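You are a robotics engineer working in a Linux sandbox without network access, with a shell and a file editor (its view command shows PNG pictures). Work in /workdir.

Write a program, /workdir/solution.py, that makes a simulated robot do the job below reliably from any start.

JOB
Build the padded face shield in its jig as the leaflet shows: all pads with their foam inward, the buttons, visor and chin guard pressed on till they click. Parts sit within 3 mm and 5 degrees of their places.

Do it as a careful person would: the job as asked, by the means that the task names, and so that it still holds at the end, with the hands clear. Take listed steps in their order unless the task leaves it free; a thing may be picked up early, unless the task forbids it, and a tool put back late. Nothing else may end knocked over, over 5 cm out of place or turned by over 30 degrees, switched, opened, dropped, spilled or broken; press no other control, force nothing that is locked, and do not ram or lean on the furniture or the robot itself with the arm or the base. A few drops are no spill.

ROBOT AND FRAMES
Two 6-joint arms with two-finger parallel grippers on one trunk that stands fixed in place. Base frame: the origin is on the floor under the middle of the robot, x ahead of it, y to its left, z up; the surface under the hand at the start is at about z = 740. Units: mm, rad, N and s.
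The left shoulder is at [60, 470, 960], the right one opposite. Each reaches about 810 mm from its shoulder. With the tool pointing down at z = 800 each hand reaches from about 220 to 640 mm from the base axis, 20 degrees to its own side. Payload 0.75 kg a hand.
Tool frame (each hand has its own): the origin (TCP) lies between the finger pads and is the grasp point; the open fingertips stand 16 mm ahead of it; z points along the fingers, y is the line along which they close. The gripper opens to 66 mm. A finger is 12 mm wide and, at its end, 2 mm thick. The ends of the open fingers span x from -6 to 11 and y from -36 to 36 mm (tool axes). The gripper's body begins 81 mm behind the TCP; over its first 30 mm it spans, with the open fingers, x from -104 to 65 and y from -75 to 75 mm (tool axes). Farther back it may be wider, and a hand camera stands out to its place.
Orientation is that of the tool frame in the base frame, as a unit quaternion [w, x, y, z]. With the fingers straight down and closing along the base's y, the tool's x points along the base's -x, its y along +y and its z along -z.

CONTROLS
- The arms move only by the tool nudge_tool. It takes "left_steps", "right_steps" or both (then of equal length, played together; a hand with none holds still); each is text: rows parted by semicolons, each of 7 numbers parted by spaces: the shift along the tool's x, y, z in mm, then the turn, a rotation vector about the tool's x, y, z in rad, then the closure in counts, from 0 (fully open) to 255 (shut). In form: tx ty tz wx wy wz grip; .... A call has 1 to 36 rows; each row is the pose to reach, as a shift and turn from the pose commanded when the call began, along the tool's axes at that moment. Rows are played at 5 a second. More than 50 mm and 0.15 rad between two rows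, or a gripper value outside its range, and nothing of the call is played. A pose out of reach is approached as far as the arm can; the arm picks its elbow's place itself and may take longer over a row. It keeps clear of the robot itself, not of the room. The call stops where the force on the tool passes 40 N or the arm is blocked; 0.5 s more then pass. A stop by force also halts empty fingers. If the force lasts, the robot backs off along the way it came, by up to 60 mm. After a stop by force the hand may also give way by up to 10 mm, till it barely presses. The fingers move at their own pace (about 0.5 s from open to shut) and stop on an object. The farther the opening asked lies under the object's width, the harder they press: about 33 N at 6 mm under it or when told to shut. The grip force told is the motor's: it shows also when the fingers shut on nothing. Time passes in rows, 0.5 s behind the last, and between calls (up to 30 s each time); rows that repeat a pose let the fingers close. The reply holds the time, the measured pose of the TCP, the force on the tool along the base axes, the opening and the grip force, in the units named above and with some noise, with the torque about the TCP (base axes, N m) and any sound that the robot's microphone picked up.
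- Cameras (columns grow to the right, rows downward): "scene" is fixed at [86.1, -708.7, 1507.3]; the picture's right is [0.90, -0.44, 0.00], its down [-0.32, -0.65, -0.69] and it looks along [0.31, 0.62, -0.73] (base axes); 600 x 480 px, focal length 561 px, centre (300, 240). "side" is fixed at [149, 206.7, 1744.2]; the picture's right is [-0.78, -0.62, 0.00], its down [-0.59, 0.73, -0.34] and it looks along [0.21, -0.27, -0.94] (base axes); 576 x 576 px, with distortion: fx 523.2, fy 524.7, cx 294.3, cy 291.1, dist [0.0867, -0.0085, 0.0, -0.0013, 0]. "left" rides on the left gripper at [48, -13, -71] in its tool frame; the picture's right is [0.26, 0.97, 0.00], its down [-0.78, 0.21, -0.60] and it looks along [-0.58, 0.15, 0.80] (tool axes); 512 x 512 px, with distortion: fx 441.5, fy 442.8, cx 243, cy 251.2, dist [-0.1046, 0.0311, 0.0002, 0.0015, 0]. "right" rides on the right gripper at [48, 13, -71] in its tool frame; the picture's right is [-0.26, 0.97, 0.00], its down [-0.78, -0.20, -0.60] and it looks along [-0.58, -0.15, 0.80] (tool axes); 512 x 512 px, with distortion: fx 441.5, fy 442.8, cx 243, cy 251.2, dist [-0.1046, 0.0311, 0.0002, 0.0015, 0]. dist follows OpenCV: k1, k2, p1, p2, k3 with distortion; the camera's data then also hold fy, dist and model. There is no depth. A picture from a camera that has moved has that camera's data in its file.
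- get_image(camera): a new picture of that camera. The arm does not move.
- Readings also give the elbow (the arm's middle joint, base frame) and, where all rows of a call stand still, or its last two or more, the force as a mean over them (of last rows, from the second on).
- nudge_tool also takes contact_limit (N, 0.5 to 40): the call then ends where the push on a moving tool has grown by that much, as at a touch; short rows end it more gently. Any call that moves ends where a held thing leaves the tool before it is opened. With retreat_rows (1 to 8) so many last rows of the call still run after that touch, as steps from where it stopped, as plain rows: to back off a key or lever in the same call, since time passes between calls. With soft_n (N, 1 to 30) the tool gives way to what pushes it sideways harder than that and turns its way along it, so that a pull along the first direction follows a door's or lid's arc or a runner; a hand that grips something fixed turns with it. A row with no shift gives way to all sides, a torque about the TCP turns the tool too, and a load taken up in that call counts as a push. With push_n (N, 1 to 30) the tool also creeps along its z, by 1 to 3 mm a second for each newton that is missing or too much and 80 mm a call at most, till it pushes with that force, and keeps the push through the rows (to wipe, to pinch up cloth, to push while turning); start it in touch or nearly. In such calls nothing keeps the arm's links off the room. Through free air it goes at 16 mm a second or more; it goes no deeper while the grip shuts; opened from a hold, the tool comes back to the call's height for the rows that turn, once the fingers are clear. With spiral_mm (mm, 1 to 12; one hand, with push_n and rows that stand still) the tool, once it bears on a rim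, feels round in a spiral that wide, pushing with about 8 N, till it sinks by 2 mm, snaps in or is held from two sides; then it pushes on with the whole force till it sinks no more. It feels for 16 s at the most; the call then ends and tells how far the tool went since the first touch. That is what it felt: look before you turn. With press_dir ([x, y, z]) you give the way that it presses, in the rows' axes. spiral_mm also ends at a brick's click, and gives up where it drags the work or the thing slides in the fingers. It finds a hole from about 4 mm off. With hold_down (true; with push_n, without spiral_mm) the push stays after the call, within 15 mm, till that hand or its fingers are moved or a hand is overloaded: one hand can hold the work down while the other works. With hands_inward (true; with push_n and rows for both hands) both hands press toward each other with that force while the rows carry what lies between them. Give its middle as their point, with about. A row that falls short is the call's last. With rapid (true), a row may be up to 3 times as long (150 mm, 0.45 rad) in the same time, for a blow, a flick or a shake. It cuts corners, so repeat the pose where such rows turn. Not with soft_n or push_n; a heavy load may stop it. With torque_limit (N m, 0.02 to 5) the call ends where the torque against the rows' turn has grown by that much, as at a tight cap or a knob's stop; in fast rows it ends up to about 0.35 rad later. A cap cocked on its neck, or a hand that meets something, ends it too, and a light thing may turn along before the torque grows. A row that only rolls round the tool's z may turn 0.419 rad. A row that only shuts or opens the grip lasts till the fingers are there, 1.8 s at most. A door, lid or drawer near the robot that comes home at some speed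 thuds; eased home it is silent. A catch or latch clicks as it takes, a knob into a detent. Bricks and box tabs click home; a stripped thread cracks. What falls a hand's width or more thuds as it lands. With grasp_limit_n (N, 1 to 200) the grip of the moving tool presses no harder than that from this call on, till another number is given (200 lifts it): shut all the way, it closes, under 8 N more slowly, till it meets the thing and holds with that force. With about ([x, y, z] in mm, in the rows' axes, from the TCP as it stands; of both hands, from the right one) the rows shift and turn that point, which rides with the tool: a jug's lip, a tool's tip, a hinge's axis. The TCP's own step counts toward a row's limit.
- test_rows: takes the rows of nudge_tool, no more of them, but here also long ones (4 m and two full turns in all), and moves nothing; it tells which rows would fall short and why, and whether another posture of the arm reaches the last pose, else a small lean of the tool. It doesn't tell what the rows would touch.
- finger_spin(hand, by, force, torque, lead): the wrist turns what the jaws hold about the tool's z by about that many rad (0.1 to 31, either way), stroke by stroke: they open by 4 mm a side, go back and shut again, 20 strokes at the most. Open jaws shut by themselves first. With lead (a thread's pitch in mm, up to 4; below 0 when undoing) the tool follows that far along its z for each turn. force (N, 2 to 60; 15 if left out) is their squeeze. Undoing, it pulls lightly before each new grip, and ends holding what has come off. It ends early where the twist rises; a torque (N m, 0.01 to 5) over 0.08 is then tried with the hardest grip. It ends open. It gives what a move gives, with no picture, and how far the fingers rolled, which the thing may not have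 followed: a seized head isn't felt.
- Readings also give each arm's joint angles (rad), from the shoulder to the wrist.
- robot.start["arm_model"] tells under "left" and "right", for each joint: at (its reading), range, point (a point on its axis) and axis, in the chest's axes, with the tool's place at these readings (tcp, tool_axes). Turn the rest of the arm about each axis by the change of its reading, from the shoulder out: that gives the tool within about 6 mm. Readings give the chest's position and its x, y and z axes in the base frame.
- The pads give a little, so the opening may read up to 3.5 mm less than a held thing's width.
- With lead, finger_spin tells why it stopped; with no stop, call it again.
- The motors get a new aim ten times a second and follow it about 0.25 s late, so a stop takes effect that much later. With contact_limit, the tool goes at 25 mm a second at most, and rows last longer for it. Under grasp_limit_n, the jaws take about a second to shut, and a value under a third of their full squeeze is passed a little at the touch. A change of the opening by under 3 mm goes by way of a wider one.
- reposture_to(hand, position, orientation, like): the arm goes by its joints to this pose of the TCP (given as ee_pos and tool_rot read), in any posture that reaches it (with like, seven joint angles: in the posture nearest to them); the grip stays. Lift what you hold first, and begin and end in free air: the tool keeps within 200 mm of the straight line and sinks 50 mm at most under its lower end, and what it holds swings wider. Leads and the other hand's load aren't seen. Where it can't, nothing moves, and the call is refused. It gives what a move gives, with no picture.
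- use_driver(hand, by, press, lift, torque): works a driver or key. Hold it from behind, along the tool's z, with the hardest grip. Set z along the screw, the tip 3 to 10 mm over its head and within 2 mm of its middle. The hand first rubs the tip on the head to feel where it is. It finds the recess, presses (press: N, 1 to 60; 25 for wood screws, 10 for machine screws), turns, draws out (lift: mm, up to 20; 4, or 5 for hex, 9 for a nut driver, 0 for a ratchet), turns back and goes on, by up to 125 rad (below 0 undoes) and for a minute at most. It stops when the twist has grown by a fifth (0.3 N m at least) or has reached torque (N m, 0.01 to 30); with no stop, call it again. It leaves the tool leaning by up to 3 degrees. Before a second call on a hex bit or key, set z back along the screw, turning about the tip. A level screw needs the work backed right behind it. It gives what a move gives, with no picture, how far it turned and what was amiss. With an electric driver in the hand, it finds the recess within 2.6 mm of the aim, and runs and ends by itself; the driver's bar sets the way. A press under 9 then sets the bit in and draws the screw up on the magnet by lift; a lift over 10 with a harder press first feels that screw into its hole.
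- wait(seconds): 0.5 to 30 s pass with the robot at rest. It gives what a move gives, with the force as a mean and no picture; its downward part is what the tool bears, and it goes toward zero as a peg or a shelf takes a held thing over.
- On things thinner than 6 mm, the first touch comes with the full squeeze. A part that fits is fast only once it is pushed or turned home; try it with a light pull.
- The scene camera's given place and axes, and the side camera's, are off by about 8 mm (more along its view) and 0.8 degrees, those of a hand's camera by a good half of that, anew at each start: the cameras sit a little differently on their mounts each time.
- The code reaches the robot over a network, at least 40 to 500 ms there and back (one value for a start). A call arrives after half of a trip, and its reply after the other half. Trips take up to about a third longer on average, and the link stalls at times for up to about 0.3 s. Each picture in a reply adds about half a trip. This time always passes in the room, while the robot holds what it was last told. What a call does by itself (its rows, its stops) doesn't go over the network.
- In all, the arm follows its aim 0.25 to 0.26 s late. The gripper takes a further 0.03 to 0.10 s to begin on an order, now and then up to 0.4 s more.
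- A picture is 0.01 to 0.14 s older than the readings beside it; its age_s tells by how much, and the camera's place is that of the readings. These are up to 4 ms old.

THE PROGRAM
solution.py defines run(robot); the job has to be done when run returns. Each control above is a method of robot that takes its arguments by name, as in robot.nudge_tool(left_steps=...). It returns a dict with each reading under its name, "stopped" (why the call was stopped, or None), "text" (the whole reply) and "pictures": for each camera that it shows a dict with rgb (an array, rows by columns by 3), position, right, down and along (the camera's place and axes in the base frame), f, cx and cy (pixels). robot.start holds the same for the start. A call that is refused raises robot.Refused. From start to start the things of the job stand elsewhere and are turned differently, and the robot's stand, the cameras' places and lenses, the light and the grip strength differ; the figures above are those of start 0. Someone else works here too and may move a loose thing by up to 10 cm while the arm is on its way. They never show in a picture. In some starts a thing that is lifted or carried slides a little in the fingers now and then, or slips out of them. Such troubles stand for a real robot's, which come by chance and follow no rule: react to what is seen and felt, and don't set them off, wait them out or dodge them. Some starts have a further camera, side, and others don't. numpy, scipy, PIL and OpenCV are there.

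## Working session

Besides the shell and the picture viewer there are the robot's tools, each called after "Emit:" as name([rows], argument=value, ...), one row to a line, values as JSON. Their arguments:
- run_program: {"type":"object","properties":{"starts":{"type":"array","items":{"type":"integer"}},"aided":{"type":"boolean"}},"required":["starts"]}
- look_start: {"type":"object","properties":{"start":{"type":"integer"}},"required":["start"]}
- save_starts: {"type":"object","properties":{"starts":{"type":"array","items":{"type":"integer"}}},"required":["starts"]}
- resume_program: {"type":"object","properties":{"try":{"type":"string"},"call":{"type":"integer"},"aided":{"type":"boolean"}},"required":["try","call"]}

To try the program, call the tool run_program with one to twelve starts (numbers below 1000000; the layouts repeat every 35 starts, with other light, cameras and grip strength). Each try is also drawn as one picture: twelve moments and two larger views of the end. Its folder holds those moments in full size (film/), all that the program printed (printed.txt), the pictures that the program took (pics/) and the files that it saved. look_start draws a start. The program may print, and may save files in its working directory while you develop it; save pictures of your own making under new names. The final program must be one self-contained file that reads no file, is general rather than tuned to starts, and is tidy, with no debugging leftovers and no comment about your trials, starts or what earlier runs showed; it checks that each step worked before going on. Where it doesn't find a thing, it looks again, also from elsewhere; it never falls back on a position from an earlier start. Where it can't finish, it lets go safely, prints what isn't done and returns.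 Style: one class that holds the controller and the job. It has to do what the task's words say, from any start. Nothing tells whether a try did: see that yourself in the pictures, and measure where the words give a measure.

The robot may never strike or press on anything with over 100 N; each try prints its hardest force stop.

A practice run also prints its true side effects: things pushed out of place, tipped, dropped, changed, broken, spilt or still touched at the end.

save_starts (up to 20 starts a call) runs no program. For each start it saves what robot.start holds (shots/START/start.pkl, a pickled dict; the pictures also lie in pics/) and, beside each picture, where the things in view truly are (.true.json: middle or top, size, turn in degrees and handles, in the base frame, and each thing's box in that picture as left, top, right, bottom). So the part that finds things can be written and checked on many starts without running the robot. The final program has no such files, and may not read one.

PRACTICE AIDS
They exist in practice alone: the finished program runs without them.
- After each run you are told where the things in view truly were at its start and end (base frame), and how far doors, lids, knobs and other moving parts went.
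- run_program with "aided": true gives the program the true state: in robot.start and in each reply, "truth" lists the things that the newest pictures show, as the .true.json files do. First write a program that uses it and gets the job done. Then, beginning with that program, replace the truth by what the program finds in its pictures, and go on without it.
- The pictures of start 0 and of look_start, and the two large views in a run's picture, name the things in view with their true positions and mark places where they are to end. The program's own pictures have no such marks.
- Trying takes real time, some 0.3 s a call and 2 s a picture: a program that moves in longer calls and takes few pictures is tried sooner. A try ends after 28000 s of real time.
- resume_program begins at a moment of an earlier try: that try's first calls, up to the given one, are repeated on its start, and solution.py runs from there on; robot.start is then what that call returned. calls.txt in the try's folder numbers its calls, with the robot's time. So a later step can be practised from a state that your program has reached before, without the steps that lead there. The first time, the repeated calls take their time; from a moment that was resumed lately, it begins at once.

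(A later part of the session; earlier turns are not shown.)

```bash
cd /workdir; wc -l src/*; cat src/g_class.py
```

```text
  100 src/a_head.py
  122 src/b_solids.py
  190 src/c_parts.py
  138 src/d_arm.py
  170 src/e_vision.py
  151 src/f_find.py
  460 src/g_class.py
  128 src/h_plan.py
  115 src/h_survey.py
  189 src/i_hand.py
  203 src/j_job.py
    4 src/z_run.py
 1970 total
# ---------------------------------------------------------------- the controller and the job

ON_TABLE = (0.15, 0.002)          # how far a resting part may be off in height and in tilt
MODEL_ERROR = np.diag(np.repeat((0.12, 0.0012), 3) ** 2)
JOLT = np.array([0.5, 0.1, 0.5, 0.005, 0.03, 0.005])  # how far a part may shift in the fingers
SLIDE = np.array([4, 0.5, 4, 0.03, 0.2, 0.03])        # and how far it may slide there
KNOCK = np.array([3, 3, 3, 0.03, 0.03, 0.04])         # how far a fitted part may be knocked
ASTRAY = np.repeat((3, 0.1), 3)                       # and how far one may land from its seat
SUBSETS = np.array(list(itertools.product((False, True), repeat=6)))
SCATTER = np.array([0.12, 0.12, 0.3, 0.12, 0.12, 0.12])   # of a joint's landing, in its friction
RELEASES = np.array([6.0, 8.0, 10.0])                 # by which the fingers may open to let go
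WIDER = np.array([0.0, 5.0, 10.0])                    # by which they may open more than a grip needs
BEARING = 20.0                    # an upward force that is more than the joints' friction
APPROACH = np.array([0, 35, 70])[:, None, None]     # heights at which a grip is checked
PLATE_GRID = grid(np.linspace(-120, 120, 13), np.linspace(-120, 120, 13), [0]).reshape(-1, 3)
QUARTERS = np.array([(330, -200), (330, -470), (620, -470), (620, -200), (330, 280), (620, 280)])
RASTER = grid((450, 300, 600), np.arange(-500, 401, 150)).reshape(-1, 2)
LOW_THINGS = TABLE + 12           # the level that a hand on its way takes for the ground
AWKWARD = 12                      # the cost of a carry above which a stopover is considered
HOPELESS = 100                    # the cost of what cannot be done
MOST_STOPOVERS = 4                # for one part
MOST_SETBACKS = 8                 # in one step
MOST_ATTEMPTS = 80                # in the whole job
ASIDE = shift((0, 0, 0, 0, 1.2, 0, -1.2), (0, 0, 1.2, -1.2, 0, 0, 0), 0)   # tries at a gate
ARC_AXIS = shift(-RADIUS, 0, 0)   # of the visor and the chin guard, in their own frames
UPWARD = shift(0, 0, 1) - np.eye(4)


def require(condition, trouble):
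    """Ends a step that has not worked."""
    if not condition:
        raise RuntimeError(trouble)


def raised(place, height):
    return place + np.multiply.outer(height, UPWARD)


def on_table(place):
    return flat(*place[:2, 3], TABLE, heading(place))


def planar(distance, angle):
    """The spread of a resting part that may be off by this distance and angle."""
    return np.array([distance, distance, ON_TABLE[0], ON_TABLE[1], ON_TABLE[1], angle])


def sideways_doubt(keys, spread):
    """How far a part's keys may be off across its own z, as a standard deviation."""
    slopes = np.array([adjoint(pose(-np.array(key)))[:2] for key in keys])
    return np.sqrt(np.linalg.eigvalsh(slopes @ spread @ slopes.transpose(0, 2, 1)).max())


def read_tool(reply, hand):
    axes = Rotation.from_quat(np.roll(reply[f"{hand}_tool_rot"], -1)).as_matrix()
    return pose(reply[f"{hand}_ee_pos"], axes)


def read_eye(picture):
    u, _, v = np.linalg.svd(np.transpose([picture[axis] for axis in ("right", "down", "along")]))
    return pose(picture["position"], u @ v)


class ShieldBuilder:
    """Finds the parts, and fits them one after the other as the leaflet shows."""

    def __init__(self, robot):
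        self.robot, self.kinds = robot, part_kinds()
        self.state, self.spread = np.zeros(0), np.zeros((0, 0))
        self.things, self.seats, self.surveyed, self.finished = [], leaflet_steps(), False, False
        self.leads, self.fallen = {}, set()   # by name: where to look for a thing; what has fallen
        self.snaps, self.setbacks, self.chance = 0, 0, np.random.default_rng(0)
        self.tops, self.clutter = MAP[..., -1, 2], np.zeros((0, 3))
        self.arms = [self.new_arm("left", -1), self.new_arm("right", 1)]

    # ------------------------------------------------------------ what is known

    def new_slot(self, spread):
        """Makes room in the filter for entries with these standard deviations."""
        slot = slice(len(self.state), len(self.state) + len(spread))
        self.state = np.pad(self.state, (0, len(spread)))
        self.spread = np.pad(self.spread, (0, len(spread)))
        self.spread[slot, slot] = np.diag(np.square(spread))
        return slot

    def new_arm(self, name, side):
        start = self.robot.start
        tool = read_tool(start, name)
        joints = backward(side, tool)
        return Record(name=name, side=side, slot=self.new_slot(ARM_SPREAD), joints=joints,
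                      camera=inverse(tool) @ read_eye(start["pictures"][name]),
                      view=read_view(start["pictures"][name]), aim=joints - droop(joints),
                      aim_known=False, opening=OPEN, gap=start[f"{name}_finger_gap"], load=None,
                      least_gap=0, push=0, mounted=False, stations=[])

    def new_thing(self, name, place, spread):
        thing = Record(slot=self.new_slot(spread), name=name, kind=self.kinds[name], place=place,
                       solid=self.kinds[name].solid, holder=None, base=None, fitted=False,
                       fell_over=tilt(place) > 1, stopovers=0, tries=0)
        self.things.append(thing)
        return thing

    def riders(self, base):
        """All that sits on a thing, the topmost first."""
        return [rider for thing in self.things if base and thing.base is base
                for rider in (*self.riders(thing), thing)]

    def forget(self, thing):
        for rider in self.riders(thing):
            self.forget(rider)
        for seat in self.seats:
            seat.part = None if seat.part is thing else seat.part
        self.leads[thing.name] = self.middle(thing)
        self.anchor(thing, thing.place)
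        self.things.remove(thing)

    def lose(self, thing):
        """Forgets a part that may have come to rest in any way."""
        self.fallen.add(thing.name)
        self.forget(thing)

    def named(self, name):
        return [thing for thing in self.things if thing.name == name]

    def links(self, arm, joints=None, state=None):
        """The true poses of the forearm and of the tool at these joint readings."""
        joints = arm.joints if joints is None else joints
        errors = (self.state if state is None else state)[..., arm.slot]
        forearm, tool = forward(arm.side, joints + joint_errors(errors, joints))
        base = pose(shoulder(arm.side)) @ twist(errors[..., BASE]) @ pose(-shoulder(arm.side))
        return base @ forearm, base @ tool @ twist(errors[..., FLANGE] + errors[..., DRIFT])

    def tool(self, arm, joints=None, state=None):
        return self.links(arm, joints, state)[1]

    def eye(self, arm, joints=None, state=None):
        errors = (self.state if state is None else state)[..., arm.slot]
        return self.tool(arm, joints, state) @ arm.camera @ twist(errors[..., MOUNT])

    def postures(self, arm, tools):
        """The joint readings that put the tool truly at these poses, and their strain."""
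        errors = self.state[arm.slot]
        base = pose(shoulder(arm.side)) @ twist(errors[BASE]) @ pose(-shoulder(arm.side))
        bare = inverse(base) @ tools @ inverse(twist(errors[FLANGE] + errors[DRIFT]))
        true = backward(arm.side, bare)
        joints = true - joint_errors(errors, true - joint_errors(errors, true))
        return joints, strain(arm.side, bare, joints)

    def where(self, thing, state=None):
        own = thing.place @ twist((self.state if state is None else state)[..., thing.slot])
        if thing.holder:
            return self.tool(thing.holder, state=state) @ own
        return self.where(thing.base, state) @ own if thing.base else own

    def middle(self, thing):
        """The point of the table under a thing's middle."""
        return carry(self.where(thing), thing.solid.middles).mean(0)[:2]

    def anchor(self, thing, place, holder=None, base=None):
        """Forgets what was known of a thing's pose, and puts it in a hand, on a base or by itself."""
        thing.place, thing.holder, thing.base = place, holder, base
        self.state[thing.slot] = self.spread[thing.slot] = self.spread[:, thing.slot] = 0
        for arm in self.arms:
            if arm is holder or arm.load is thing:
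                arm.load = thing if arm is holder else None

    def loosen(self, thing, spread, about=np.eye(4)):
        """Allows for a move of the thing, along and about the axes of a pose in its own frame."""
        moves = adjoint(about) * spread
        self.spread[thing.slot, thing.slot] += moves @ moves.T

    def linearised(self, function):
        """A pose that is a function of the filter's state, and its twist for each entry of that."""
        nudge, size = 1e-5, len(self.state)
        poses = function(self.state + nudge * np.eye(size + 1, size, -1))
        return poses[0], untwist(inverse(poses[0]) @ poses[1:]).T / nudge

    def note_tool(self, arm, tool):
        """Takes in a reading of the tool's pose. What was learnt of its drift fades as it moves."""
        joints = backward(arm.side, tool)
        kept = np.exp(-norm(joints - arm.joints) / 0.5)
        drift = np.arange(len(self.state))[arm.slot][DRIFT]
        self.state[drift] *= kept
        self.spread[drift] *= kept
        self.spread[:, drift] *= kept
        self.spread[drift, drift] += (1 - kept ** 2) * DRIFT_SPREAD ** 2
        arm.joints = joints

    def note(self, reply):
        for arm in self.arms:
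            self.note_tool(arm, read_tool(reply, arm.name))
            arm.gap = reply[f"{arm.name}_finger_gap"]
            arm.push = reply[f"{arm.name}_contact_force"][2]
            if f"({arm.name} hand): the held thing left" in reply["text"]:
                arm.least_gap = np.inf
        self.snaps += "snap" in reply["text"]
        return reply

    # ------------------------------------------------------------ looking

    def bodies(self, arm, without=None, joints=None):
        """All that this hand's camera may see, as solids with their poses in its frame."""
        other = self.other(arm)
        forearm, tool = self.links(other)
        bodies = [(fingers_solid(round(arm.gap * 2) / 2), self.tool(arm, joints)),
                  (fingers_solid(round(other.gap * 2) / 2), tool), (HAND_SOLID, tool),
                  (FOREARM_SOLID, forearm)]
        bodies += [(thing.solid, self.where(thing)) for thing in self.things if thing is not without]
        to_eye = inverse(self.eye(arm, joints))
        return [(body, to_eye @ place) for body, place in bodies]

    def measure(self, arm, body, world_pose, others, tries=1, search=None, share=0.0):
        """Fits a body whose pose is a function of the filter's state, and learns from a good fit."""
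        seen, slopes = self.linearised(lambda state: inverse(self.eye(arm, state=state))
                                       @ world_pose(state))
        shared = self.spread @ slopes.T
        search = slopes @ shared if search is None else search
        found = best_fit(arm.view, body, seen, search, others, tries)
        if found:
            found.good = found.good and found.share > share
        if found and found.good:
            soften = np.linalg.inv(np.eye(6) + found.told @ MODEL_ERROR)
            told, pull = soften @ found.told, soften @ found.pull
            gain = shared @ np.linalg.inv(np.eye(6) + told @ slopes @ shared)
            self.state += gain @ pull
            self.spread -= gain @ told @ shared.T
            self.spread = (self.spread + self.spread.T) / 2
        return found

    def track(self, arm, thing, **how):
        """Whether the hand's newest picture shows the thing; None if it cannot tell."""
        others = self.bodies(arm, without=thing)
        found = self.measure(arm, thing.solid, lambda state: self.where(thing, state), others, **how)
        if found and thing.kind.landmark and thing.fitted and not how and found.surprise > SURPRISE:
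            return self.refind(arm, thing, KNOCK)
        if found and thing.kind.arched and not (how or thing.fitted) and found.share < 0.88:
            if found.count > 35 and self.turn_along(arm, thing, others, found.count + 25):
                return self.track(arm, thing, tries=1)
        return found and found.good

    def turn_along(self, arm, thing, others, least):
        """Turns an arched part along its arc if at least so many points of its outline fit then.

        Most of them fit however it is turned; only its ends tell.
        """
        seen, slopes = self.linearised(lambda state: inverse(self.eye(arm, state=state))
                                       @ self.where(thing, state))
        along = adjoint(ARC_AXIS) @ (0, 0, 0, 0, 0, 0.03)
        spread = slopes @ self.spread @ slopes.T + np.outer(along, along)
        turns = ARC_AXIS @ turn(2, np.arange(-5, 6) * 0.07) @ inverse(ARC_AXIS)
        fits = [fit(arm.view, thing.solid, seen @ move, spread, others) for move in turns]
        counts = [found.count if found and found.good and found.share > 0.85 else 0 for found in fits]
        if max(counts) >= least:
            error = twist(self.state[thing.slot])
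            thing.place = thing.place @ error @ turns[np.argmax(counts)] @ inverse(error)
            self.loosen(thing, planar(1, 0.04), ARC_AXIS)
        return max(counts) >= least

    def snap(self, arm):
        picture = self.robot.get_image(camera=arm.name)["pictures"][arm.name]
        self.note_tool(arm, read_eye(picture) @ inverse(arm.camera))
        arm.view = read_view(picture, arm.view.wood)

    def look(self, arm, *wanted):
        """Takes a picture, and tracks these things and the landmarks in it. Tells which were seen."""
        self.snap(arm)
        seen = [self.track(arm, thing) for thing in wanted]
        for thing in self.things:
            if thing not in wanted and not thing.holder and (thing.kind.landmark or not thing.base):
                self.track(arm, thing)
        return seen

    def refind(self, arm, thing, spread, about=np.eye(4)):
        """Searches the picture for a thing that may have moved. What was known holds if that fails."""
        before = self.spread.copy()
        self.loosen(thing, spread, about)
        found = self.track(arm, thing, tries=16, share=0.75)
        self.spread = self.spread if found else before
        return found

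    def find_mount(self, arm):
        """Learns from the open fingers how the camera sits on the hand."""
        found = self.measure(arm, fingers_solid(OPEN), lambda state: self.tool(arm, state=state), [],
                             tries=24, share=0.85)
        arm.mounted = bool(found and found.good)

    def viewpoints(self, arm, target, distances, slants):
        """Clear postures in which the camera looks at a point, and how awkward each is."""
        way, slant, roll, far = grid(np.arange(12) * np.pi / 6, slants, np.arange(12) * np.pi / 6,
                                     distances).reshape(-1, 4).T
        tools = (pose(target) @ turn(2, way) @ turn(1, np.pi - slant) @ turn(2, roll)
                 @ shift(0, 0, -far) @ inverse(arm.camera @ turn(0, 0.1)))
        joints, costs = self.postures(arm, tools)
        joints, costs = joints[costs < 3], costs[costs < 3]
        clear = self.path_room(arm, joints, self.obstacles(arm)) > 24 if len(joints) else []
        return joints[clear], costs[clear]

    def relation(self, thing, base):
        """A part's pose on a base, and its covariance."""
        relative, slopes = self.linearised(lambda state: inverse(self.where(base, state))
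                                           @ self.where(thing, state))
        return relative, slopes @ self.spread @ slopes.T

    def watch(self, arm, thing, base):
        """Takes the camera to where it tells most about how a part lies over its base."""
        relative, spread = self.relation(thing, base)
        known = np.linalg.inv(spread + MODEL_ERROR)

        def doubt_after(joints):
            spread = 0
            for body, to_part in ((thing, np.eye(6)), (base, adjoint(inverse(relative)))):
                place = inverse(self.eye(arm, joints)) @ self.where(body)
                slopes = outline(arm.view, body.solid, place, self.bodies(arm, body, joints)).slopes
                told = slopes.T @ slopes * (len(slopes) > 20) + np.diag(np.repeat((1e-3, 9), 3))
                spread += to_part @ (np.linalg.inv(told) + MODEL_ERROR) @ to_part.T
            return sideways_doubt(thing.kind.keys, np.linalg.inv(known + np.linalg.inv(spread)))

        target = carry(self.where(thing), thing.kind.keys).mean(0)
        distances = 0.25 * norm(thing.solid.hull.corners).max() + np.array([155, 195, 240, 295])
        joints, costs = self.viewpoints(arm, target, distances, (0.4, 0.75, 1.05, 1.3))
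        costs[norm(self.eye(arm, joints)[:, :3, 3] - self.eye(arm)[:3, 3]) < 60] += 30
        some = self.chance.permutation(len(costs))[:36]
        best = sorted(some, key=lambda i: doubt_after(joints[i]) * (20 + costs[i]))[:4]
        return any(self.travel(arm, self.tool(arm, joints[i])) for i in best)

    # ------------------------------------------------------------ moving

    def play(self, arm, aims, pace=1.0):
        """Leads the arm's aim through these joint angles."""
        path = [arm.aim]
        for aim in np.clip(aims, -JOINT_LIMITS, JOINT_LIMITS):
            tools = forward(arm.side, np.linspace(path[-1], aim, 21))[1]
            steps = 20 * untwist(inverse(tools[:-1]) @ tools[1:])
            rows = max(norm(steps[:, :3]).max() / 44, norm(steps[:, 3:]).max() / 0.13) / pace
            path += list(np.linspace(path[-1], aim, int(rows) + 2)[1:])
        closure = round(np.interp(arm.opening, *CLOSURES))
        for first in range(0, len(path) - 1, 18):
            tools = forward(arm.side, np.array(path[first:first + 19]))[1]
            rows = ";".join(" ".join(f"{value:.5f}" for value in row) + f" {closure}"
                            for row in untwist(inverse(tools[0]) @ tools[1:]))
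            reply = self.note(self.robot.nudge_tool(**{f"{arm.name}_steps": rows}))
            arm.aim = path[first:first + 19][-1]
            if reply["stopped"] or "out of reach" in reply["text"]:
                arm.aim, arm.aim_known = arm.joints, False
                why = reply["stopped"] or "out of reach"
                raise RuntimeError(f"the {arm.name} arm was stopped: {why}")
        require(not self.has_dropped(arm), f"the {arm.name} hand has lost its part")

    def has_dropped(self, arm):
        return arm.load and arm.gap < arm.least_gap

    def reset_aim(self, arm):
        """Gives the arm an absolute pose: stops and many relative moves lose its aim. Needs free air."""
        tool = forward(arm.side, arm.aim)[1]
        with contextlib.suppress(self.robot.Refused):
            self.note(self.robot.reposture_to(
                hand=arm.name, position=tool[:3, 3].tolist(), like=np.insert(arm.aim, 2, 0).tolist(),
                orientation=np.roll(Rotation.from_matrix(tool[:3, :3]).as_quat(), 1).tolist()))
            arm.aim_known = True

    def fingers(self, arm, opening):
        arm.opening = opening
        self.play(arm, [aim_for(arm.joints, 0)] * 3)

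    def step(self, arm, change, push=0.0):
        """Turns the joints by this much, and pushes down with this force."""
        aim = aim_for(arm.joints, change) + give(arm.side, arm.joints, (0, 0, -push))
        self.play(arm, [aim], pace=0.4)

    def correction(self, arm, goal, keys):
        """The turns of the joints that bring the keys (points of the tool) nearest to the goal.

        A joint that is moved lands a little off, so only those are moved that are worth it.
        Gives the turns, and the size of the error that there is now.
        """
        joints = self.postures(arm, goal)[0]
        tools = self.tool(arm, np.vstack([joints + 1e-4 * np.eye(6), arm.joints]))
        errors = (carry(tools, keys) - carry(goal, keys)) * (1, 1, 0.25) / np.sqrt(len(keys))
        errors = np.c_[errors.reshape(7, -1), 20 * untwist(inverse(goal) @ tools)[:, 3:]]
        slopes, off = errors[:6].T / 1e-4, arm.joints - joints
        changes = -(np.linalg.pinv(slopes * SUBSETS[:, None], 1e-6) @ (slopes @ off)) * SUBSETS
        scatter = SUBSETS * (0.0005 + SCATTER * stiction(joints)) * norm(slopes.T)
        costs = (norm((off + changes) @ slopes.T) ** 2 + norm(scatter) ** 2
                 + (10 * norm(changes + off * SUBSETS)) ** 2)
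        return changes[np.argmin(costs)], norm(errors[6])

    def settle(self, arm, goal, keys, tolerance=0.45, rounds=8):
        """Brings the tool to the goal in free air. Gives the error that is left."""
        for done in range(rounds + 1):
            change, error = self.correction(arm, goal, keys)
            if error < tolerance or not change.any() or done == rounds or arm.push > BEARING:
                return error
            self.step(arm, change * (0.8 if error < 1.5 else 1))

    # ------------------------------------------------------------ keeping clear

    def other(self, arm):
        return self.arms[arm is self.arms[0]]

    def obstacles(self, arm, without=None, arms=True):
        """Points on everything that this arm must not touch."""
        forearm, tool = self.links(self.other(arm))
        spared = [without, arm.load, *self.riders(arm.load)]
        clouds = [carry(self.where(thing), thing.solid.cloud) for thing in self.things
                  if thing not in spared]
        if not self.named("visor"):
            clouds.append(ROOF)
        if arms:
            clouds += [carry(tool, HAND_CLOUD), carry(forearm, FOREARM_CLOUD)]
        return np.vstack([self.clutter, *clouds])

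    def room(self, arm, joints, opening, cloud):
        """For each posture, the free room round the fingers and round the rest of the arm."""
        forearm, tool = self.links(arm, joints)
        fingers = [distance_to(shape, tool, cloud) for shape in finger_shapes(round(opening))]
        bulk = [distance_to(FOREARM_SHAPE, forearm, cloud),
                room_to_body(arm.side, forward(arm.side, joints)[1])]
        for shape in HAND_SHAPES:
            bulk += [distance_to(shape, tool, cloud),
                     carry(tool, shape.corners)[..., 2].min(1) - TABLE - PLATE / 2]
        return np.min(fingers, 0), np.min(bulk, 0)

    def roomiest(self, arm, joints, openings):
        """The opening that leaves the fingers most room in this posture."""
        cloud = self.obstacles(arm, arms=False)
        return max(openings, key=lambda opening: (
            self.room(arm, joints[None], opening, cloud)[0][0] + 0.2 * opening))

    def path_room(self, arm, joints, cloud):
        """The free room round the arm and its load at each posture."""
        tool = self.tool(arm, joints)
        rooms = [*self.room(arm, joints, arm.gap, cloud),
                 carry(tool, [(3, 0, 16)])[:, 0, 2] - LOW_THINGS]
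        if arm.load:
            places = tool @ inverse(self.tool(arm)) @ self.where(arm.load)
            hull = arm.load.solid.hull
            rooms += [distance_to(hull, places, cloud),
                      carry(places, hull.corners)[..., 2].min(1) - LOW_THINGS]
        return np.min(rooms, 0)

    def travel(self, arm, goal):
        """Takes the tool to a pose, rising on the way as far as is needed to stay clear."""
        cloud, here, end = self.obstacles(arm), self.tool(arm), self.postures(arm, goal)[0]
        wanted = min(20, *self.path_room(arm, np.array([arm.joints, end]), cloud) - 1)
        lowest, routes = min(here[2, 3], goal[2, 3]), []
        for level in lowest + np.array([0, 30, 60, 100, 150, 200, 260, 330]):
            tops = [raised(p, max(level - p[2, 3], 0)) for p in (here, goal)]
            stops = [arm.joints, *self.postures(arm, np.array(tops))[0], end]
            path = np.vstack([np.linspace(a, b, int(abs(b - a).max() / 0.04) + 2)
                              for a, b in itertools.pairwise(stops)])
            routes.append((self.path_room(arm, path, cloud).min(), stops))
            if routes[-1][0] >= wanted:
                break
        room, stops = max(routes, key=lambda route: route[0])
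        if room < min(wanted, 4):
            return False
        aims = [aim_for(a, b - a) for a, b in itertools.pairwise(stops) if abs(b - a).max() > 0.003]
        if aims:
            self.play(arm, aims, pace=0.7 if arm.load else 1.0)
        return True
```

```bash
cd /workdir; cat src/i_hand.py
```

```text
    # ------------------------------------------------------------ taking and putting

    def go(self, arm, goal):
        require(self.travel(arm, goal), f"the {arm.name} arm has no free way")

    def park(self, arm):
        goal = flat(300, -450 * arm.side, 1050) @ turn(1, np.pi)
        if norm((self.tool(arm) - goal)[:3, 3]) > 50:
            arm.opening = OPEN
            self.go(arm, goal)
            self.reset_aim(arm)

    def rise(self, arm, height):
        self.step(arm, self.postures(arm, raised(self.tool(arm), height))[0] - arm.joints)
        if not arm.aim_known:
            self.reset_aim(arm)

    def pick(self, thing, plan):
        arm, taken = plan.arm, plan.taken
        self.park(self.other(arm))
        opening = arm.opening = self.roomiest(arm, self.postures(arm, self.where(thing) @ taken)[0],
                                              plan.opening + WIDER)
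        self.go(arm, raised(self.where(thing) @ taken, 40))
        for heights in ((), (20, 10, 4, 0), (0,)):
            for height in heights:
                self.settle(arm, raised(self.where(thing) @ taken, height), FINGERTIPS[None, :3, 3],
                            tolerance=1.0, rounds=3 if height > 5 else 2)
                require(arm.push < BEARING, f"the fingers have landed on the {thing.name}")
            self.loosen(thing, planar(1, 0.02) / (1 + 2 * len(heights)))
            require(self.look(arm, thing) != [False] or not self.has_gone(arm, thing),
                    f"the {thing.name} is not where it was")
            off = untwist(inverse(taken) @ inverse(self.where(thing)) @ self.tool(arm))
            if abs(off[:3]).max() < 2.5:
                break
        self.fingers(arm, SHUT)
        arm.least_gap = plan.width / 2 - 1
        if not arm.least_gap < arm.gap < plan.width + 2:
            self.fingers(arm, opening)
            raise RuntimeError(f"the fingers have missed the {thing.name}")
        self.anchor(thing, inverse(plan.held @ twist(off * (1, 0, 1, 0, 1, 0))), holder=arm)
        self.loosen(thing, (0.7, 0.7, 0.7, 0.02, 0.04, 0.02), plan.held @ FINGERTIPS)

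    def lift(self, thing):
        self.rise(thing.holder, 30)
        self.look(thing.holder, thing)

    def hold(self, thing):
        """The tool's pose in the frame of the part that it holds."""
        return inverse(self.where(thing)) @ self.tool(thing.holder)

    def carrying(self, thing, place):
        """The goal and the keys for the tool that bring the part in its fingers to a place."""
        hold = self.hold(thing)
        return place @ hold, carry(inverse(hold), thing.kind.keys)

    def bring(self, thing, place):
        goal = self.carrying(thing, place)[0]
        require(np.isfinite(self.postures(thing.holder, goal)[1]), f"the {thing.name} is held amiss")
        self.go(thing.holder, goal)
        self.loosen(thing, JOLT, self.hold(thing) @ FINGERTIPS)

    def over(self, seat, height=0):
        return raised(self.where(seat.on) @ seat.place @ seat.spin, height)

    def offsets(self, thing, place):
        """How far the part's keys lie from where they would with the part at this place."""
        return carry(self.where(thing), thing.kind.keys) - carry(place, thing.kind.keys)

    def height(self, thing, place):
        return self.offsets(thing, place)[:, 2].mean()

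    def lower(self, thing, place, floor, most):
        """Lowers the part to this height over a place. Where it sticks, it pushes harder and harder.

        Ends at a snap, or where the most force does not help.
        """
        arm, push, snaps = thing.holder, 0, self.snaps
        while push <= most and self.snaps == snaps and (before := self.height(thing, place)) > floor:
            goal = raised(place, max(before - 3.5, floor - 1.5))
            self.step(arm, self.correction(arm, *self.carrying(thing, goal))[0], push)
            sunk = before - self.height(thing, place)
            push = 0 if sunk > 2.5 else push + 3 * (sunk < 1)

    def see_load(self, arm, thing, *others):
        """Looks at a held part, and searches the picture for it if it has slid in the fingers."""
        seen = self.look(arm, *others, thing)
        if seen[-1] is False:
            seen[-1] = self.refind(arm, thing, SLIDE, self.hold(thing) @ FINGERTIPS)
        return all(seen)

    def let_go(self, thing, base=None):
        arm = thing.holder
        self.step(arm, np.zeros(6), 1.5)
        place = self.where(thing)
        self.anchor(thing, inverse(self.where(base)) @ place if base else on_table(place), base=base)
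        self.loosen(thing, (1, 1, 2, 0.02, 0.02, 0.02) if base else planar(2, 0.04))
        self.fingers(arm, self.roomiest(arm, arm.joints, arm.gap + RELEASES))
        self.rise(arm, 35)

    def set_down(self, thing, place):
        arm = thing.holder
        self.bring(thing, raised(place, 35))
        self.see_load(arm, thing)
        self.settle(arm, *self.carrying(thing, raised(place, 12)), 1.0, 3)
        self.lower(thing, place, -3, 3)
        self.let_go(thing)

    def line_up(self, thing, seat):
        """Holds the part over its seat, and looks till it is known well enough how it lies there."""
        arm, hover = thing.holder, seat.gate + seat.hover
        watcher = self.other(arm)
        self.bring(thing, self.over(seat, hover))
        self.loosen(seat.on, planar(0.5, 0.005) / 2)
        sure = self.see_load(arm, thing, seat.on)
        for views in range(5):
            if abs(self.offsets(thing, self.over(seat, hover))).max() > 6:
                self.bring(thing, self.over(seat, hover))
            watched = self.watch(watcher, thing, seat.on) and self.see_load(watcher, thing, seat.on)
            sure = sure or watched
            doubt = sideways_doubt(thing.kind.keys, self.relation(thing, seat.on)[1])
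            if (watched and doubt < seat.doubt * (1 + views / 4)
                    and abs(self.offsets(thing, self.over(seat, hover))).max() < 10):
                return
        require(sure and doubt < 3 * seat.doubt, f"the {thing.name} cannot be lined up")

    def jostle(self, base):
        """Allows for the play of a fitted part that has been pushed on, and of those under it."""
        while base.base:
            self.loosen(base, planar(0.6, 0.006))
            base = base.base

    def is_in(self, thing, seat):
        """Whether the part has passed the gate of its seat."""
        offsets = self.offsets(thing, self.over(seat))
        return abs(offsets[:, :2]).max() < 6 and -8 < offsets[:, 2].mean() < seat.inside

    def enter(self, thing, seat):
        """Takes the part through the gate. Where it sticks, it looks again, then tries beside."""
        arm, snaps = thing.holder, self.snaps
        for attempt, aside in enumerate(seat.entry @ ASIDE):
            if attempt in (0, 1, 5):
                self.line_up(thing, seat)
            for above in (9, 3.5):
                if self.height(thing, self.over(seat)) > seat.gate + above - 3:
                    self.settle(arm, *self.carrying(thing, self.over(seat, seat.gate + above) @ aside),
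                                0.8, 3)
            self.look(arm, seat.on, thing)
            self.look(self.other(arm), seat.on, thing)
            self.settle(arm, *self.carrying(thing, self.over(seat, seat.gate + 2) @ aside), rounds=5)
            self.lower(thing, self.over(seat) @ aside, seat.inside - 1, 3)
            if self.snaps == snaps and self.height(thing, self.over(seat)) < seat.gate - 3:
                self.lower(thing, self.over(seat), seat.inside - 1, 3)
            if self.snaps > snaps or self.is_in(thing, seat):
                return
            self.jostle(seat.on)
            self.rise(arm, max(4, seat.gate + 2 - self.height(thing, self.over(seat))))
        raise RuntimeError(f"the {thing.name} does not go in")

    def press(self, thing, seat):
        """Pushes a part that has passed the gate all the way home."""
        self.lower(thing, self.over(seat), -4 if seat.snap else -1, seat.snap or 3)
        for along in seat.rubs:
            height = self.height(thing, self.over(seat))
            if abs(along) <= seat.rubs[0] or height > 1.2:
                goal = self.over(seat, height - 2) @ shift(along, 0, 0)
                self.step(thing.holder, self.correction(thing.holder, *self.carrying(thing, goal))[0], 3)
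        if seat.rubs:
            self.lower(thing, self.over(seat), 3.5, 3)

    def put(self, thing, seat):
        """Fits the held part and lets go of it. Tells whether it snapped on.

        A part that is in its seat already is only pressed again, unless that has failed before.
        """
        arm, snaps = thing.holder, self.snaps
        thing.tries += 1
        try:
            if thing.tries % 3 == 0 or not self.is_in(thing, seat):
                self.lift(thing)
                self.enter(thing, seat)
            if self.snaps == snaps:
                self.press(thing, seat)
        except RuntimeError:
            if self.snaps == snaps and (self.has_dropped(arm) or not self.is_in(thing, seat)):
                raise
        self.let_go(thing, seat.on)
        self.jostle(seat.on)
        return self.snaps > snaps
```

```bash
cd /workdir; cat src/j_job.py src/z_run.py
```

```text
    # ------------------------------------------------------------ the job

    def misfit(self, thing, seat):
        """How far the part may lie from its seat, as a share of what is allowed."""
        sideways, up = np.hsplit(self.offsets(thing, self.where(seat.on) @ seat.place), [2])
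        doubt = sideways_doubt(thing.kind.keys, self.relation(thing, seat.on)[1])
        return max((norm(sideways).max() + min(doubt, 1)) / 2.8, abs(up).max() / seat.play)

    def verify(self, arm, thing, seat):
        """Looks at a part that this hand has just let go of. Tells whether it lies in its seat."""
        seen = 0
        for view, watcher in enumerate((arm, self.other(arm), arm, arm, self.other(arm))):
            if view < 2 or self.watch(watcher, thing, seat.on):
                seen += bool(self.look(watcher, seat.on, thing)[1]
                             or self.refind(watcher, thing, ASTRAY))
            if seen > 1 and self.misfit(thing, seat) < 0.6 + view / 10:
                return True
        if seen < 2 and not thing.fitted:
            self.lose(thing)
        return False

    def choose(self, seat):
        """The part that is to go into this seat, freshly seen. One that lies in the jig comes first."""
        lead = self.leads.get(seat.name, 0) - self.over(seat)[:2, 3]
        if seat.name in self.fallen and seat.name in self.missing() and norm(lead) < 40:
            self.search_seat(seat)
        self.search([seat.name, "visor"] + ["chin guard"] * (seat.name == "visor"))
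        loose = [seat.part] if seat.part else [t for t in self.named(seat.name) if not t.fitted]
        require(loose, f"no {seat.name} is found")
        loose = [t for t in loose if self.where(t)[2, 3] > TABLE + PLATE / 2] or loose
        thing = min(loose, key=lambda t: self.plan(t, self.where(t), self.over(seat)).cost)
        self.overlook(self.nearer_arm(self.middle(thing)), self.middle(thing), 300)
        require(thing in self.things and self.named("visor"), "things are not where they were")
        return thing

    def shift_aside(self, thing, place):
        plan = self.plan(thing, self.where(thing), place)
        self.pick(thing, plan)
        self.lift(thing)
        thing.stopovers += 1
        self.set_down(thing, place @ plan.spin)

    def fish_out(self, thing):
        """Lays a part that no hand can stand up from where it is on the bare table, where one can."""
        start, rest = self.where(thing), thing.kind.rests[-1]
        places, gaps = self.free_places(thing, rest)
        order = np.argsort(norm((places - start)[:, :3, 3]) - 2 * gaps.clip(0, 150))
        for place in places[order[:700:7]]:
            legs = ((start, place @ rest), (place @ rest, place))
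            if all(self.plan(thing, *leg).cost < HOPELESS for leg in legs):
                self.shift_aside(thing, place @ rest)
                self.anchor(thing, place @ rest)
                return self.loosen(thing, ASTRAY)
        raise RuntimeError(f"the {thing.name} cannot be taken where it has fallen")

    def on_its_head(self, visor):
        """A visor's ends look alike. One that was stood up and does not click is the wrong way up."""
        place = self.where(visor) @ END_FOR_END
        self.forget(visor)
        return self.new_thing(visor.name, place, planar(1, 0.01))

    def fill(self, seat):
        """Fits a part into this seat, or brings the job a stage nearer to that."""
        seat.on, seat.spin = self.named(seat.base)[0], np.eye(4)
        thing = self.choose(seat)
        if thing.name == "visor" and thing.fell_over and thing.tries > 1:
            thing = self.on_its_head(thing)
        seat.spin = self.best_cant(thing, seat)
        if move := self.clearing(thing, seat):
            return self.shift_aside(*move)
        plan, tipped = self.plan(thing, self.where(thing), self.over(seat)), tilt(self.where(thing)) > 1
        if plan.cost > AWKWARD and thing.stopovers < MOST_STOPOVERS:
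            cost, place = self.stopover(thing, self.over(seat))
            if cost < plan.cost + AWKWARD * tipped:
                return self.shift_aside(thing, place)
        if plan.cost > HOPELESS and tipped:
            return self.fish_out(thing)
        require(np.isfinite(plan.cost), f"the {seat.name} cannot be reached")
        seat.spin = seat.spin @ plan.spin
        self.pick(thing, plan)
        if self.put(thing, seat):
            self.look(self.other(plan.arm), seat.on, thing)
        else:
            require(self.verify(plan.arm, thing, seat) and not seat.snap, f"the {seat.name} is not home")
        seat.part, thing.fitted, self.setbacks = thing, True, 0

    def centre(self, seat):
        """Takes the frame by a button, and slides it to the middle of its play in the jig."""
        plans = [(self.plan(button, self.where(button), self.where(button)), button)
                 for button in self.named("button") if button.fitted]
        plan, button = min(plans, key=lambda pair: pair[0].cost)
        require(np.isfinite(plan.cost), "no button can be reached")
        frame, arm, watcher = seat.part, plan.arm, self.other(plan.arm)
        self.pick(button, plan)
        try:
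            self.watch(watcher, frame, seat.on)
            for _ in range(4):
                self.loosen(frame, KNOCK / 3)
                if not all(self.look(watcher, seat.on, frame)) or self.misfit(frame, seat) < 0.45:
                    break
                hold = inverse(self.where(frame)) @ self.tool(arm)
                self.settle(arm, self.over(seat) @ hold, carry(inverse(hold), frame.kind.keys), rounds=3)
        finally:
            self.let_go(button, frame)
            self.loosen(frame, KNOCK / 3)

    def is_centred(self, seat):
        return self.verify(self.arms[0], seat.part, seat) and self.misfit(seat.part, seat) < 0.8

    def inspect(self):
        """Looks the pads over, which only their weight holds. One that is off has to be fitted anew."""
        unseen = [seat for seat in self.seats if seat.rubs]
        for arm in self.arms:
            self.overlook(arm, self.middle(self.seats[0].part), 260)
            seen = self.look(arm, *(seat.part for seat in unseen))
            unseen = [seat for seat, there in zip(unseen, seen) if not there]
        for seat in unseen:
            thing, seat.part, thing.fitted = seat.part, None, False
            if self.verify(self.arms[1], thing, seat):
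                seat.part, thing.fitted = thing, True

    def finish(self):
        """Fitting the parts shifts the frame in the jig. Sees to it that all end at their places."""
        if not self.is_centred(self.seats[0]):
            self.centre(self.seats[0])
            require(self.is_centred(self.seats[0]), "the shield is not in the middle of its jig")
        self.finished = True

    def lay_aside(self, thing):
        """Sets a held part down on the nearest free place that the hand can reach."""
        arm, places = thing.holder, self.free_places(thing)[0]
        joints, costs = self.postures(arm, raised(places @ self.hold(thing), APPROACH[:, 0]))
        costs = costs.max(0) + 0.01 * norm((places - self.where(thing))[:, :3, 3])
        some = np.argsort(costs)[:200]
        rooms = self.room(arm, joints[0, some], arm.gap + RELEASES[1], self.obstacles(arm, arms=False))
        some = some[np.isfinite(costs[some]) & (np.min(rooms, 0) > 10)]
        if len(some):
            return self.set_down(thing, places[some[0]])
        here = self.where(thing)
        self.lower(thing, raised(here, TABLE - here[2, 3]), -3, 3)
        self.let_go(thing)

    def recover(self):
        """Takes both hands up and empties them. They take turns at going first."""
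        for arm in self.arms[::(-1) ** self.setbacks]:
            if self.has_dropped(arm):
                self.lose(arm.load)
            level = TABLE + (70 if self.named("visor") else 220)
            self.rise(arm, np.clip(level - self.tool(arm)[2, 3], 20, 220))
            if not arm.load:
                arm.opening = max(arm.opening, 30)
        for arm in self.arms:
            if arm.load:
                self.park(self.other(arm))
                self.lay_aside(arm.load)

    def is_open(self, seat):
        """Whether a seat is empty, or the frame or strap in it has been knocked up out of it."""
        return not seat.part or (seat.part.kind.landmark and self.height(
            seat.part, self.where(seat.on) @ seat.place) > seat.play)

    def open_seat(self):
        return next(filter(self.is_open, self.seats), None)

    def retire(self):
        """Empties the hands and takes them clear of the work."""
        self.recover()
        for arm in self.arms:
            self.park(arm)

    def attempt(self, action):
        """Tells whether the action has worked."""
        try:
            action()
        except (RuntimeError, self.robot.Refused) as trouble:
            print(f"Setback: {trouble}.")
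            self.setbacks += 1
            return False
        return True

    def advance(self):
        if self.setbacks:
            self.recover()
        if not self.surveyed:
            self.survey()
        if not self.open_seat() or self.open_seat().name == "visor":
            self.inspect()
        if self.open_seat():
            self.fill(self.open_seat())
        else:
            self.finish()

    def build(self):
        for _ in range(MOST_ATTEMPTS):
            if not self.finished and self.setbacks < MOST_SETBACKS:
                self.attempt(self.advance)
        undone = [f"fit the {seat.name}" for seat in self.seats if self.is_open(seat)]
        if not (undone or self.finished):
            undone.append("centre the shield in its jig")
        if not any(self.attempt(self.retire) for _ in range(4)):
            undone.append("take the hands clear")
        print(f"Not done: {', '.join(undone)}." if undone else "The face shield is built.")


def run(robot):
    ShieldBuilder(robot).build()
```

```bash
cd /workdir; cat src/d_arm.py; cat tools/rep.py; cat tools/t.sh; cat tools/mk.sh
```

```text
# ---------------------------------------------------------------- the arms

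UPPER_ARM, FOREARM, HAND = np.array([60.0, 0.0, 300.0]), 300.0, 200.0
FULL_REACH = 601.0                # of the wrist from the shoulder
FINGERTIPS = shift(3, 0, 13)      # where the fingers bear on a part, in the tool frame
FINGER_END = np.array([(-1.85, 0, 16), (8.15, 0, 16)])
CLOSURES = ((0, 10, 19, 35, 50, 66), (255, 220, 180, 120, 60, 0))   # opening against counts
OPEN, SHUT = 66.0, 0.0
SHELF = (183.0, 833.0)            # x and z of the front edge of the robot's body
PEDESTAL = (1155.0, 0.42)         # height of the tip, and slope, of a cone round an arm's foot
JOINT_LIMITS = np.array([3.05, 1.22, 2.9, 3.05, 2.19, 3.05])
STIFFNESS = np.array([200, 330, 300, 30, 45, 15]) * 1000.0          # N mm per rad

# What the filter holds for an arm, and how far each entry may be off.
OFFSETS, SAG, BASE, FLANGE, DRIFT, MOUNT = (slice(a, b) for a, b in itertools.pairwise(
    (0, 6, 9, 15, 21, 27, 33)))
DRIFT_SPREAD = np.repeat((0.7, 0.004), 3)
ARM_SPREAD = np.r_[[0.04] * 6, [0.012] * 3, np.repeat((3, 0.006, 1.5, 0.01), 3), DRIFT_SPREAD,
                   3.2, 3.2, 6.5, [0.005] * 3]


def shoulder(side):
    """Side is -1 for the left arm and 1 for the right."""
    return np.array([60.0, -470.0 * side, 960.0])


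def forward(side, joints):
    """The poses of the forearm (at the wrist) and of the tool."""
    waist, lift, elbow, roll, pitch, spin = np.moveaxis(joints, -1, 0)
    forearm = (pose(shoulder(side)) @ turn(2, side * waist) @ turn(1, lift) @ pose(UPPER_ARM)
               @ turn(1, elbow) @ shift(0, 0, FOREARM))
    wrist = turn(2, side * roll) @ turn(1, pitch) @ turn(2, side * spin)
    return forearm, forearm @ wrist @ shift(0, 0, HAND)


def wrist_from_shoulder(side, tools):
    return tools[..., :3, 3] - HAND * tools[..., :3, 2] - shoulder(side)


def backward(side, tools):
    """The joints for tool poses; one out of reach is approached as far as it can be."""
    wrist = wrist_from_shoulder(side, tools)
    far, upper = np.clip(norm(wrist), 60, FULL_REACH), norm(UPPER_ARM)
    crook = np.arctan2(UPPER_ARM[0], UPPER_ARM[2])
    waist = np.arctan2(wrist[..., 1], wrist[..., 0])
    lift = (np.arctan2(norm(wrist[..., :2]), wrist[..., 2]) - crook
            - np.arccos((upper ** 2 + far ** 2 - FOREARM ** 2) / (2 * upper * far)))
    elbow = crook + np.arccos((far ** 2 - upper ** 2 - FOREARM ** 2) / (2 * upper * FOREARM))
    rest = inverse(turn(2, waist) @ turn(1, lift + elbow)) @ tools
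    return np.stack([side * waist, lift, elbow, side * np.arctan2(rest[..., 1, 2], rest[..., 0, 2]),
                     tilt(rest), side * np.arctan2(rest[..., 2, 1], -rest[..., 2, 0])], -1)


def levers(joints):
    """How hard the arm's own weight turns each joint."""
    lift, elbow, pitch = joints[..., 1], joints[..., 2], joints[..., 4]
    hand = np.sin(lift + elbow + pitch)
    fore = np.sin(lift + elbow) + 0.4 * hand
    return np.stack([np.sin(lift + 0.2) + 0.7 * fore, fore, hand], -1) @ np.eye(6)[[1, 2, 4]]


def joint_errors(errors, joints):
    """How far the true joints lie from their readings: offsets, and sag under the arm's weight."""
    return errors[..., OFFSETS] + errors[..., SAG] @ np.eye(6)[[1, 2, 4]] * levers(joints)


def droop(joints):
    """How far each joint would rest from its aim if it had no friction."""
    hanging = np.sin(joints[1] + joints[2]) * np.sin(joints[3]) * np.sin(joints[4])
    return np.array([0, 2 + 14 * levers(joints)[1], 8, -10 * hanging, 0, 0]) / 1000


def stiction(joints):
    """How far short of that friction lets each joint stop."""
    return np.array([2.8, 3.3 + 9.8 * abs(levers(joints)[1]), 7, 2, 3.4, 2]) / 1000


def aim_for(joints, change):
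    """The aim that turns the joints by this much, against their friction and the arm's weight."""
    band = stiction(joints + change)
    share = np.interp(abs(change) / band, (0, 0.016, 0.075, 0.2, 0.6, 2), (0, 0.48, 0.68, 0.8, 0.92, 1))
    return joints + change + np.sign(change) * share * band - droop(joints + change)


def give(side, joints, force):
    """How far beyond their places the joints must aim for the fingertips to exert this force."""
    tips = (forward(side, joints + 1e-4 * np.eye(7, 6, -1))[1] @ FINGERTIPS)[:, :3, 3]
    return (tips[1:] - tips[0]) / 1e-4 @ force / STIFFNESS


def strain(side, tools, joints):
    """How awkward each posture is; infinite where the arm should not go."""
    far = norm(wrist_from_shoulder(side, tools))
    waist, lift, elbow, roll, pitch, spin = np.moveaxis(joints, -1, 0)
    allowed = ((far < 598) & (abs(waist) < 1.9) & (lift > -1.5) & (lift < 1.215) & (elbow < 2.7)
               & (abs(roll) < 1.6) & (pitch > 0.3) & (pitch < 2.1) & (abs(spin) < 2.92))
    cost = ((np.maximum(far - 560, 0) / 32) ** 2 + (np.maximum(0.8 - pitch, 0) / 0.4) ** 2
            + (np.maximum(lift - 1.13, 0) / 0.035) ** 2 + (roll / 1.5) ** 2
            + (np.maximum(abs(spin) - 2.6, 0) / 0.3) ** 2)
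    return np.where(allowed, cost, np.inf)


def room_to_body(side, tools):
    """How far the hand stays from the robot's own body, which the arm would not come nearer to."""
    points, (tip, slope) = carry(tools, HAND_CLOUD), PEDESTAL
    cone = norm((points - shoulder(side))[..., :2]) - slope * (tip - points[..., 2].clip(SHELF[1]))
    return np.minimum((points[..., ::2] - SHELF).max(-1) + 8, cone).min(-1)


def finger_pieces(opening, margin=0.0):
    """The two fingers, each a wedge."""
    sections = ((16, (-1.85 - margin, 8.15 + margin), (0, 1.6 + margin / 2)),
                (-60, (-28.1 - margin, 23.6 + margin), (7, 33.85 + margin)))
    return mirrored([np.array([(x, opening / 2 + y, z) for z, xs, ys in sections
                               for x in xs for y in ys])])


@functools.lru_cache(maxsize=None)
def fingers_solid(opening):
    return solid(1.5, finger=finger_pieces(opening))


@functools.lru_cache(maxsize=None)
def finger_shapes(opening):
    return [convex(piece) for piece in finger_pieces(opening, 1.5)]


HAND_SHAPES = [convex(block(*corners)) for corners in (
    ((-104, -35, -111), (65, 35, -81)), ((-35, -75, -111), (40, 75, -62)),
    ((38, -28, -81), (60, 28, -62)), ((-60, -50, -230), (45, 50, -111)))]
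FOREARM_SHAPE = convex(block((-35, -45, -FOREARM), (35, 45, 20)))
HAND_CLOUD = np.vstack([hull_edges(shape.corners, 20)[:, 0]
                        for shape in HAND_SHAPES + finger_shapes(OPEN)])
HAND_SOLID = solid(50, finger=[shape.corners for shape in HAND_SHAPES])
FOREARM_SOLID = solid(50, finger=[FOREARM_SHAPE.corners])
FOREARM_CLOUD = hull_edges(FOREARM_SHAPE.corners, 25)[:, 0]


"""replay(run, start, call, where): runs that try's own solution.py on its logged replies; gives the builder and the module's names"""
import sys,glob,pickle,json,os,io,contextlib,numpy as np
from PIL import Image
sys.path.insert(0,'/workdir/tools'); import geo
class Halt(BaseException): pass
def pic(f):
    p=json.load(open(f[:-3]+'json')); p['rgb']=np.array(Image.open(f).convert('RGB')); return p
class Replay:
    Refused=type('Refused',(Exception,),{})
    def __init__(s,d,stop):
        s.d=d; P=pickle.load(open(d+'/log.pkl','rb')); s.log=P['log']; s.n=0; s.stop=stop
        s.start=dict(P.get('start') or geo.start(int(d.split('start')[-1])))
        s.start['pictures']={h:pic(d+f'/pics/000_{h}.png') for h in ('left','right','scene')}
        s.files=sorted((f for f in glob.glob(d+'/pics/*.png') if '/000_' not in f),key=lambda f:int(f.split('/')[-1].split('_')[0])); s.k=0
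    def __getattr__(s,name):
        def call(**kw):
            if s.n>=s.stop: raise Halt
            k,a,o=s.log[s.n]; assert k==name,(s.n,k,name); s.n+=1; o=dict(o)
            if k=='get_image': o['pictures']={a['camera']:pic(s.files[s.k])}; s.k+=1
            return o
        return call
def replay(run,start,call,method=None):
    d=glob.glob('/workdir/runs/%03d_start%s'%(run,start))[0]; G={}
    exec(compile(open(d+'/solution.py').read(),d+'/solution.py','exec'),G); G['Dev'].flush=lambda s:None
    r=Replay(d,call+(method is not None)*999)
    if method:
        old=getattr(G['Dev'],method)
        def hook(s,*a,**kw):
            if r.n>=call: s.args=a; setattr(G['Dev'],method,old); raise Halt
            return old(s,*a,**kw)
        setattr(G['Dev'],method,hook)
    with contextlib.redirect_stdout(io.StringIO()):
        b=G['Dev'](r)
        try: b.build()
        except Halt: pass
    return b,G
def freeze(b,G,name):
    """state of a builder, to be thawed into the present code"""
    st={k:v for k,v in b.__dict__.items() if k not in ('robot','fits','marks','steps','pics','cur')}
    pickle.dump(st,open(f'/tmp/{name}.pkl','wb'))
def thaw(cls,name):
    b=cls.__new__(cls); b.__dict__.update(pickle.load(open(f'/tmp/{name}.pkl','rb'))); return b
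#!/bin/bash
# short trace: t.sh RUN_start [grep -v extra]
f=$(ls -d /workdir/runs/$1* | head -1)/trace.txt
grep -v -E "^ pic|^     [a-z(].* (ok |BAD)|^   settle|push [0-9]|hover  |gate  |rub  ${2:+|$2}" $f | cut -c1-170
#!/bin/bash
# usage: mk.sh [dev files...]  -> solution.py
cd /workdir; cat src/[a-y]*.py > solution.py
if [ $# -eq 0 ]; then cat src/z_run.py >> solution.py; else for f in "$@"; do cat tools/$f.py >> solution.py; done; fi
python3 -c "import ast;ast.parse(open('solution.py').read())"
```

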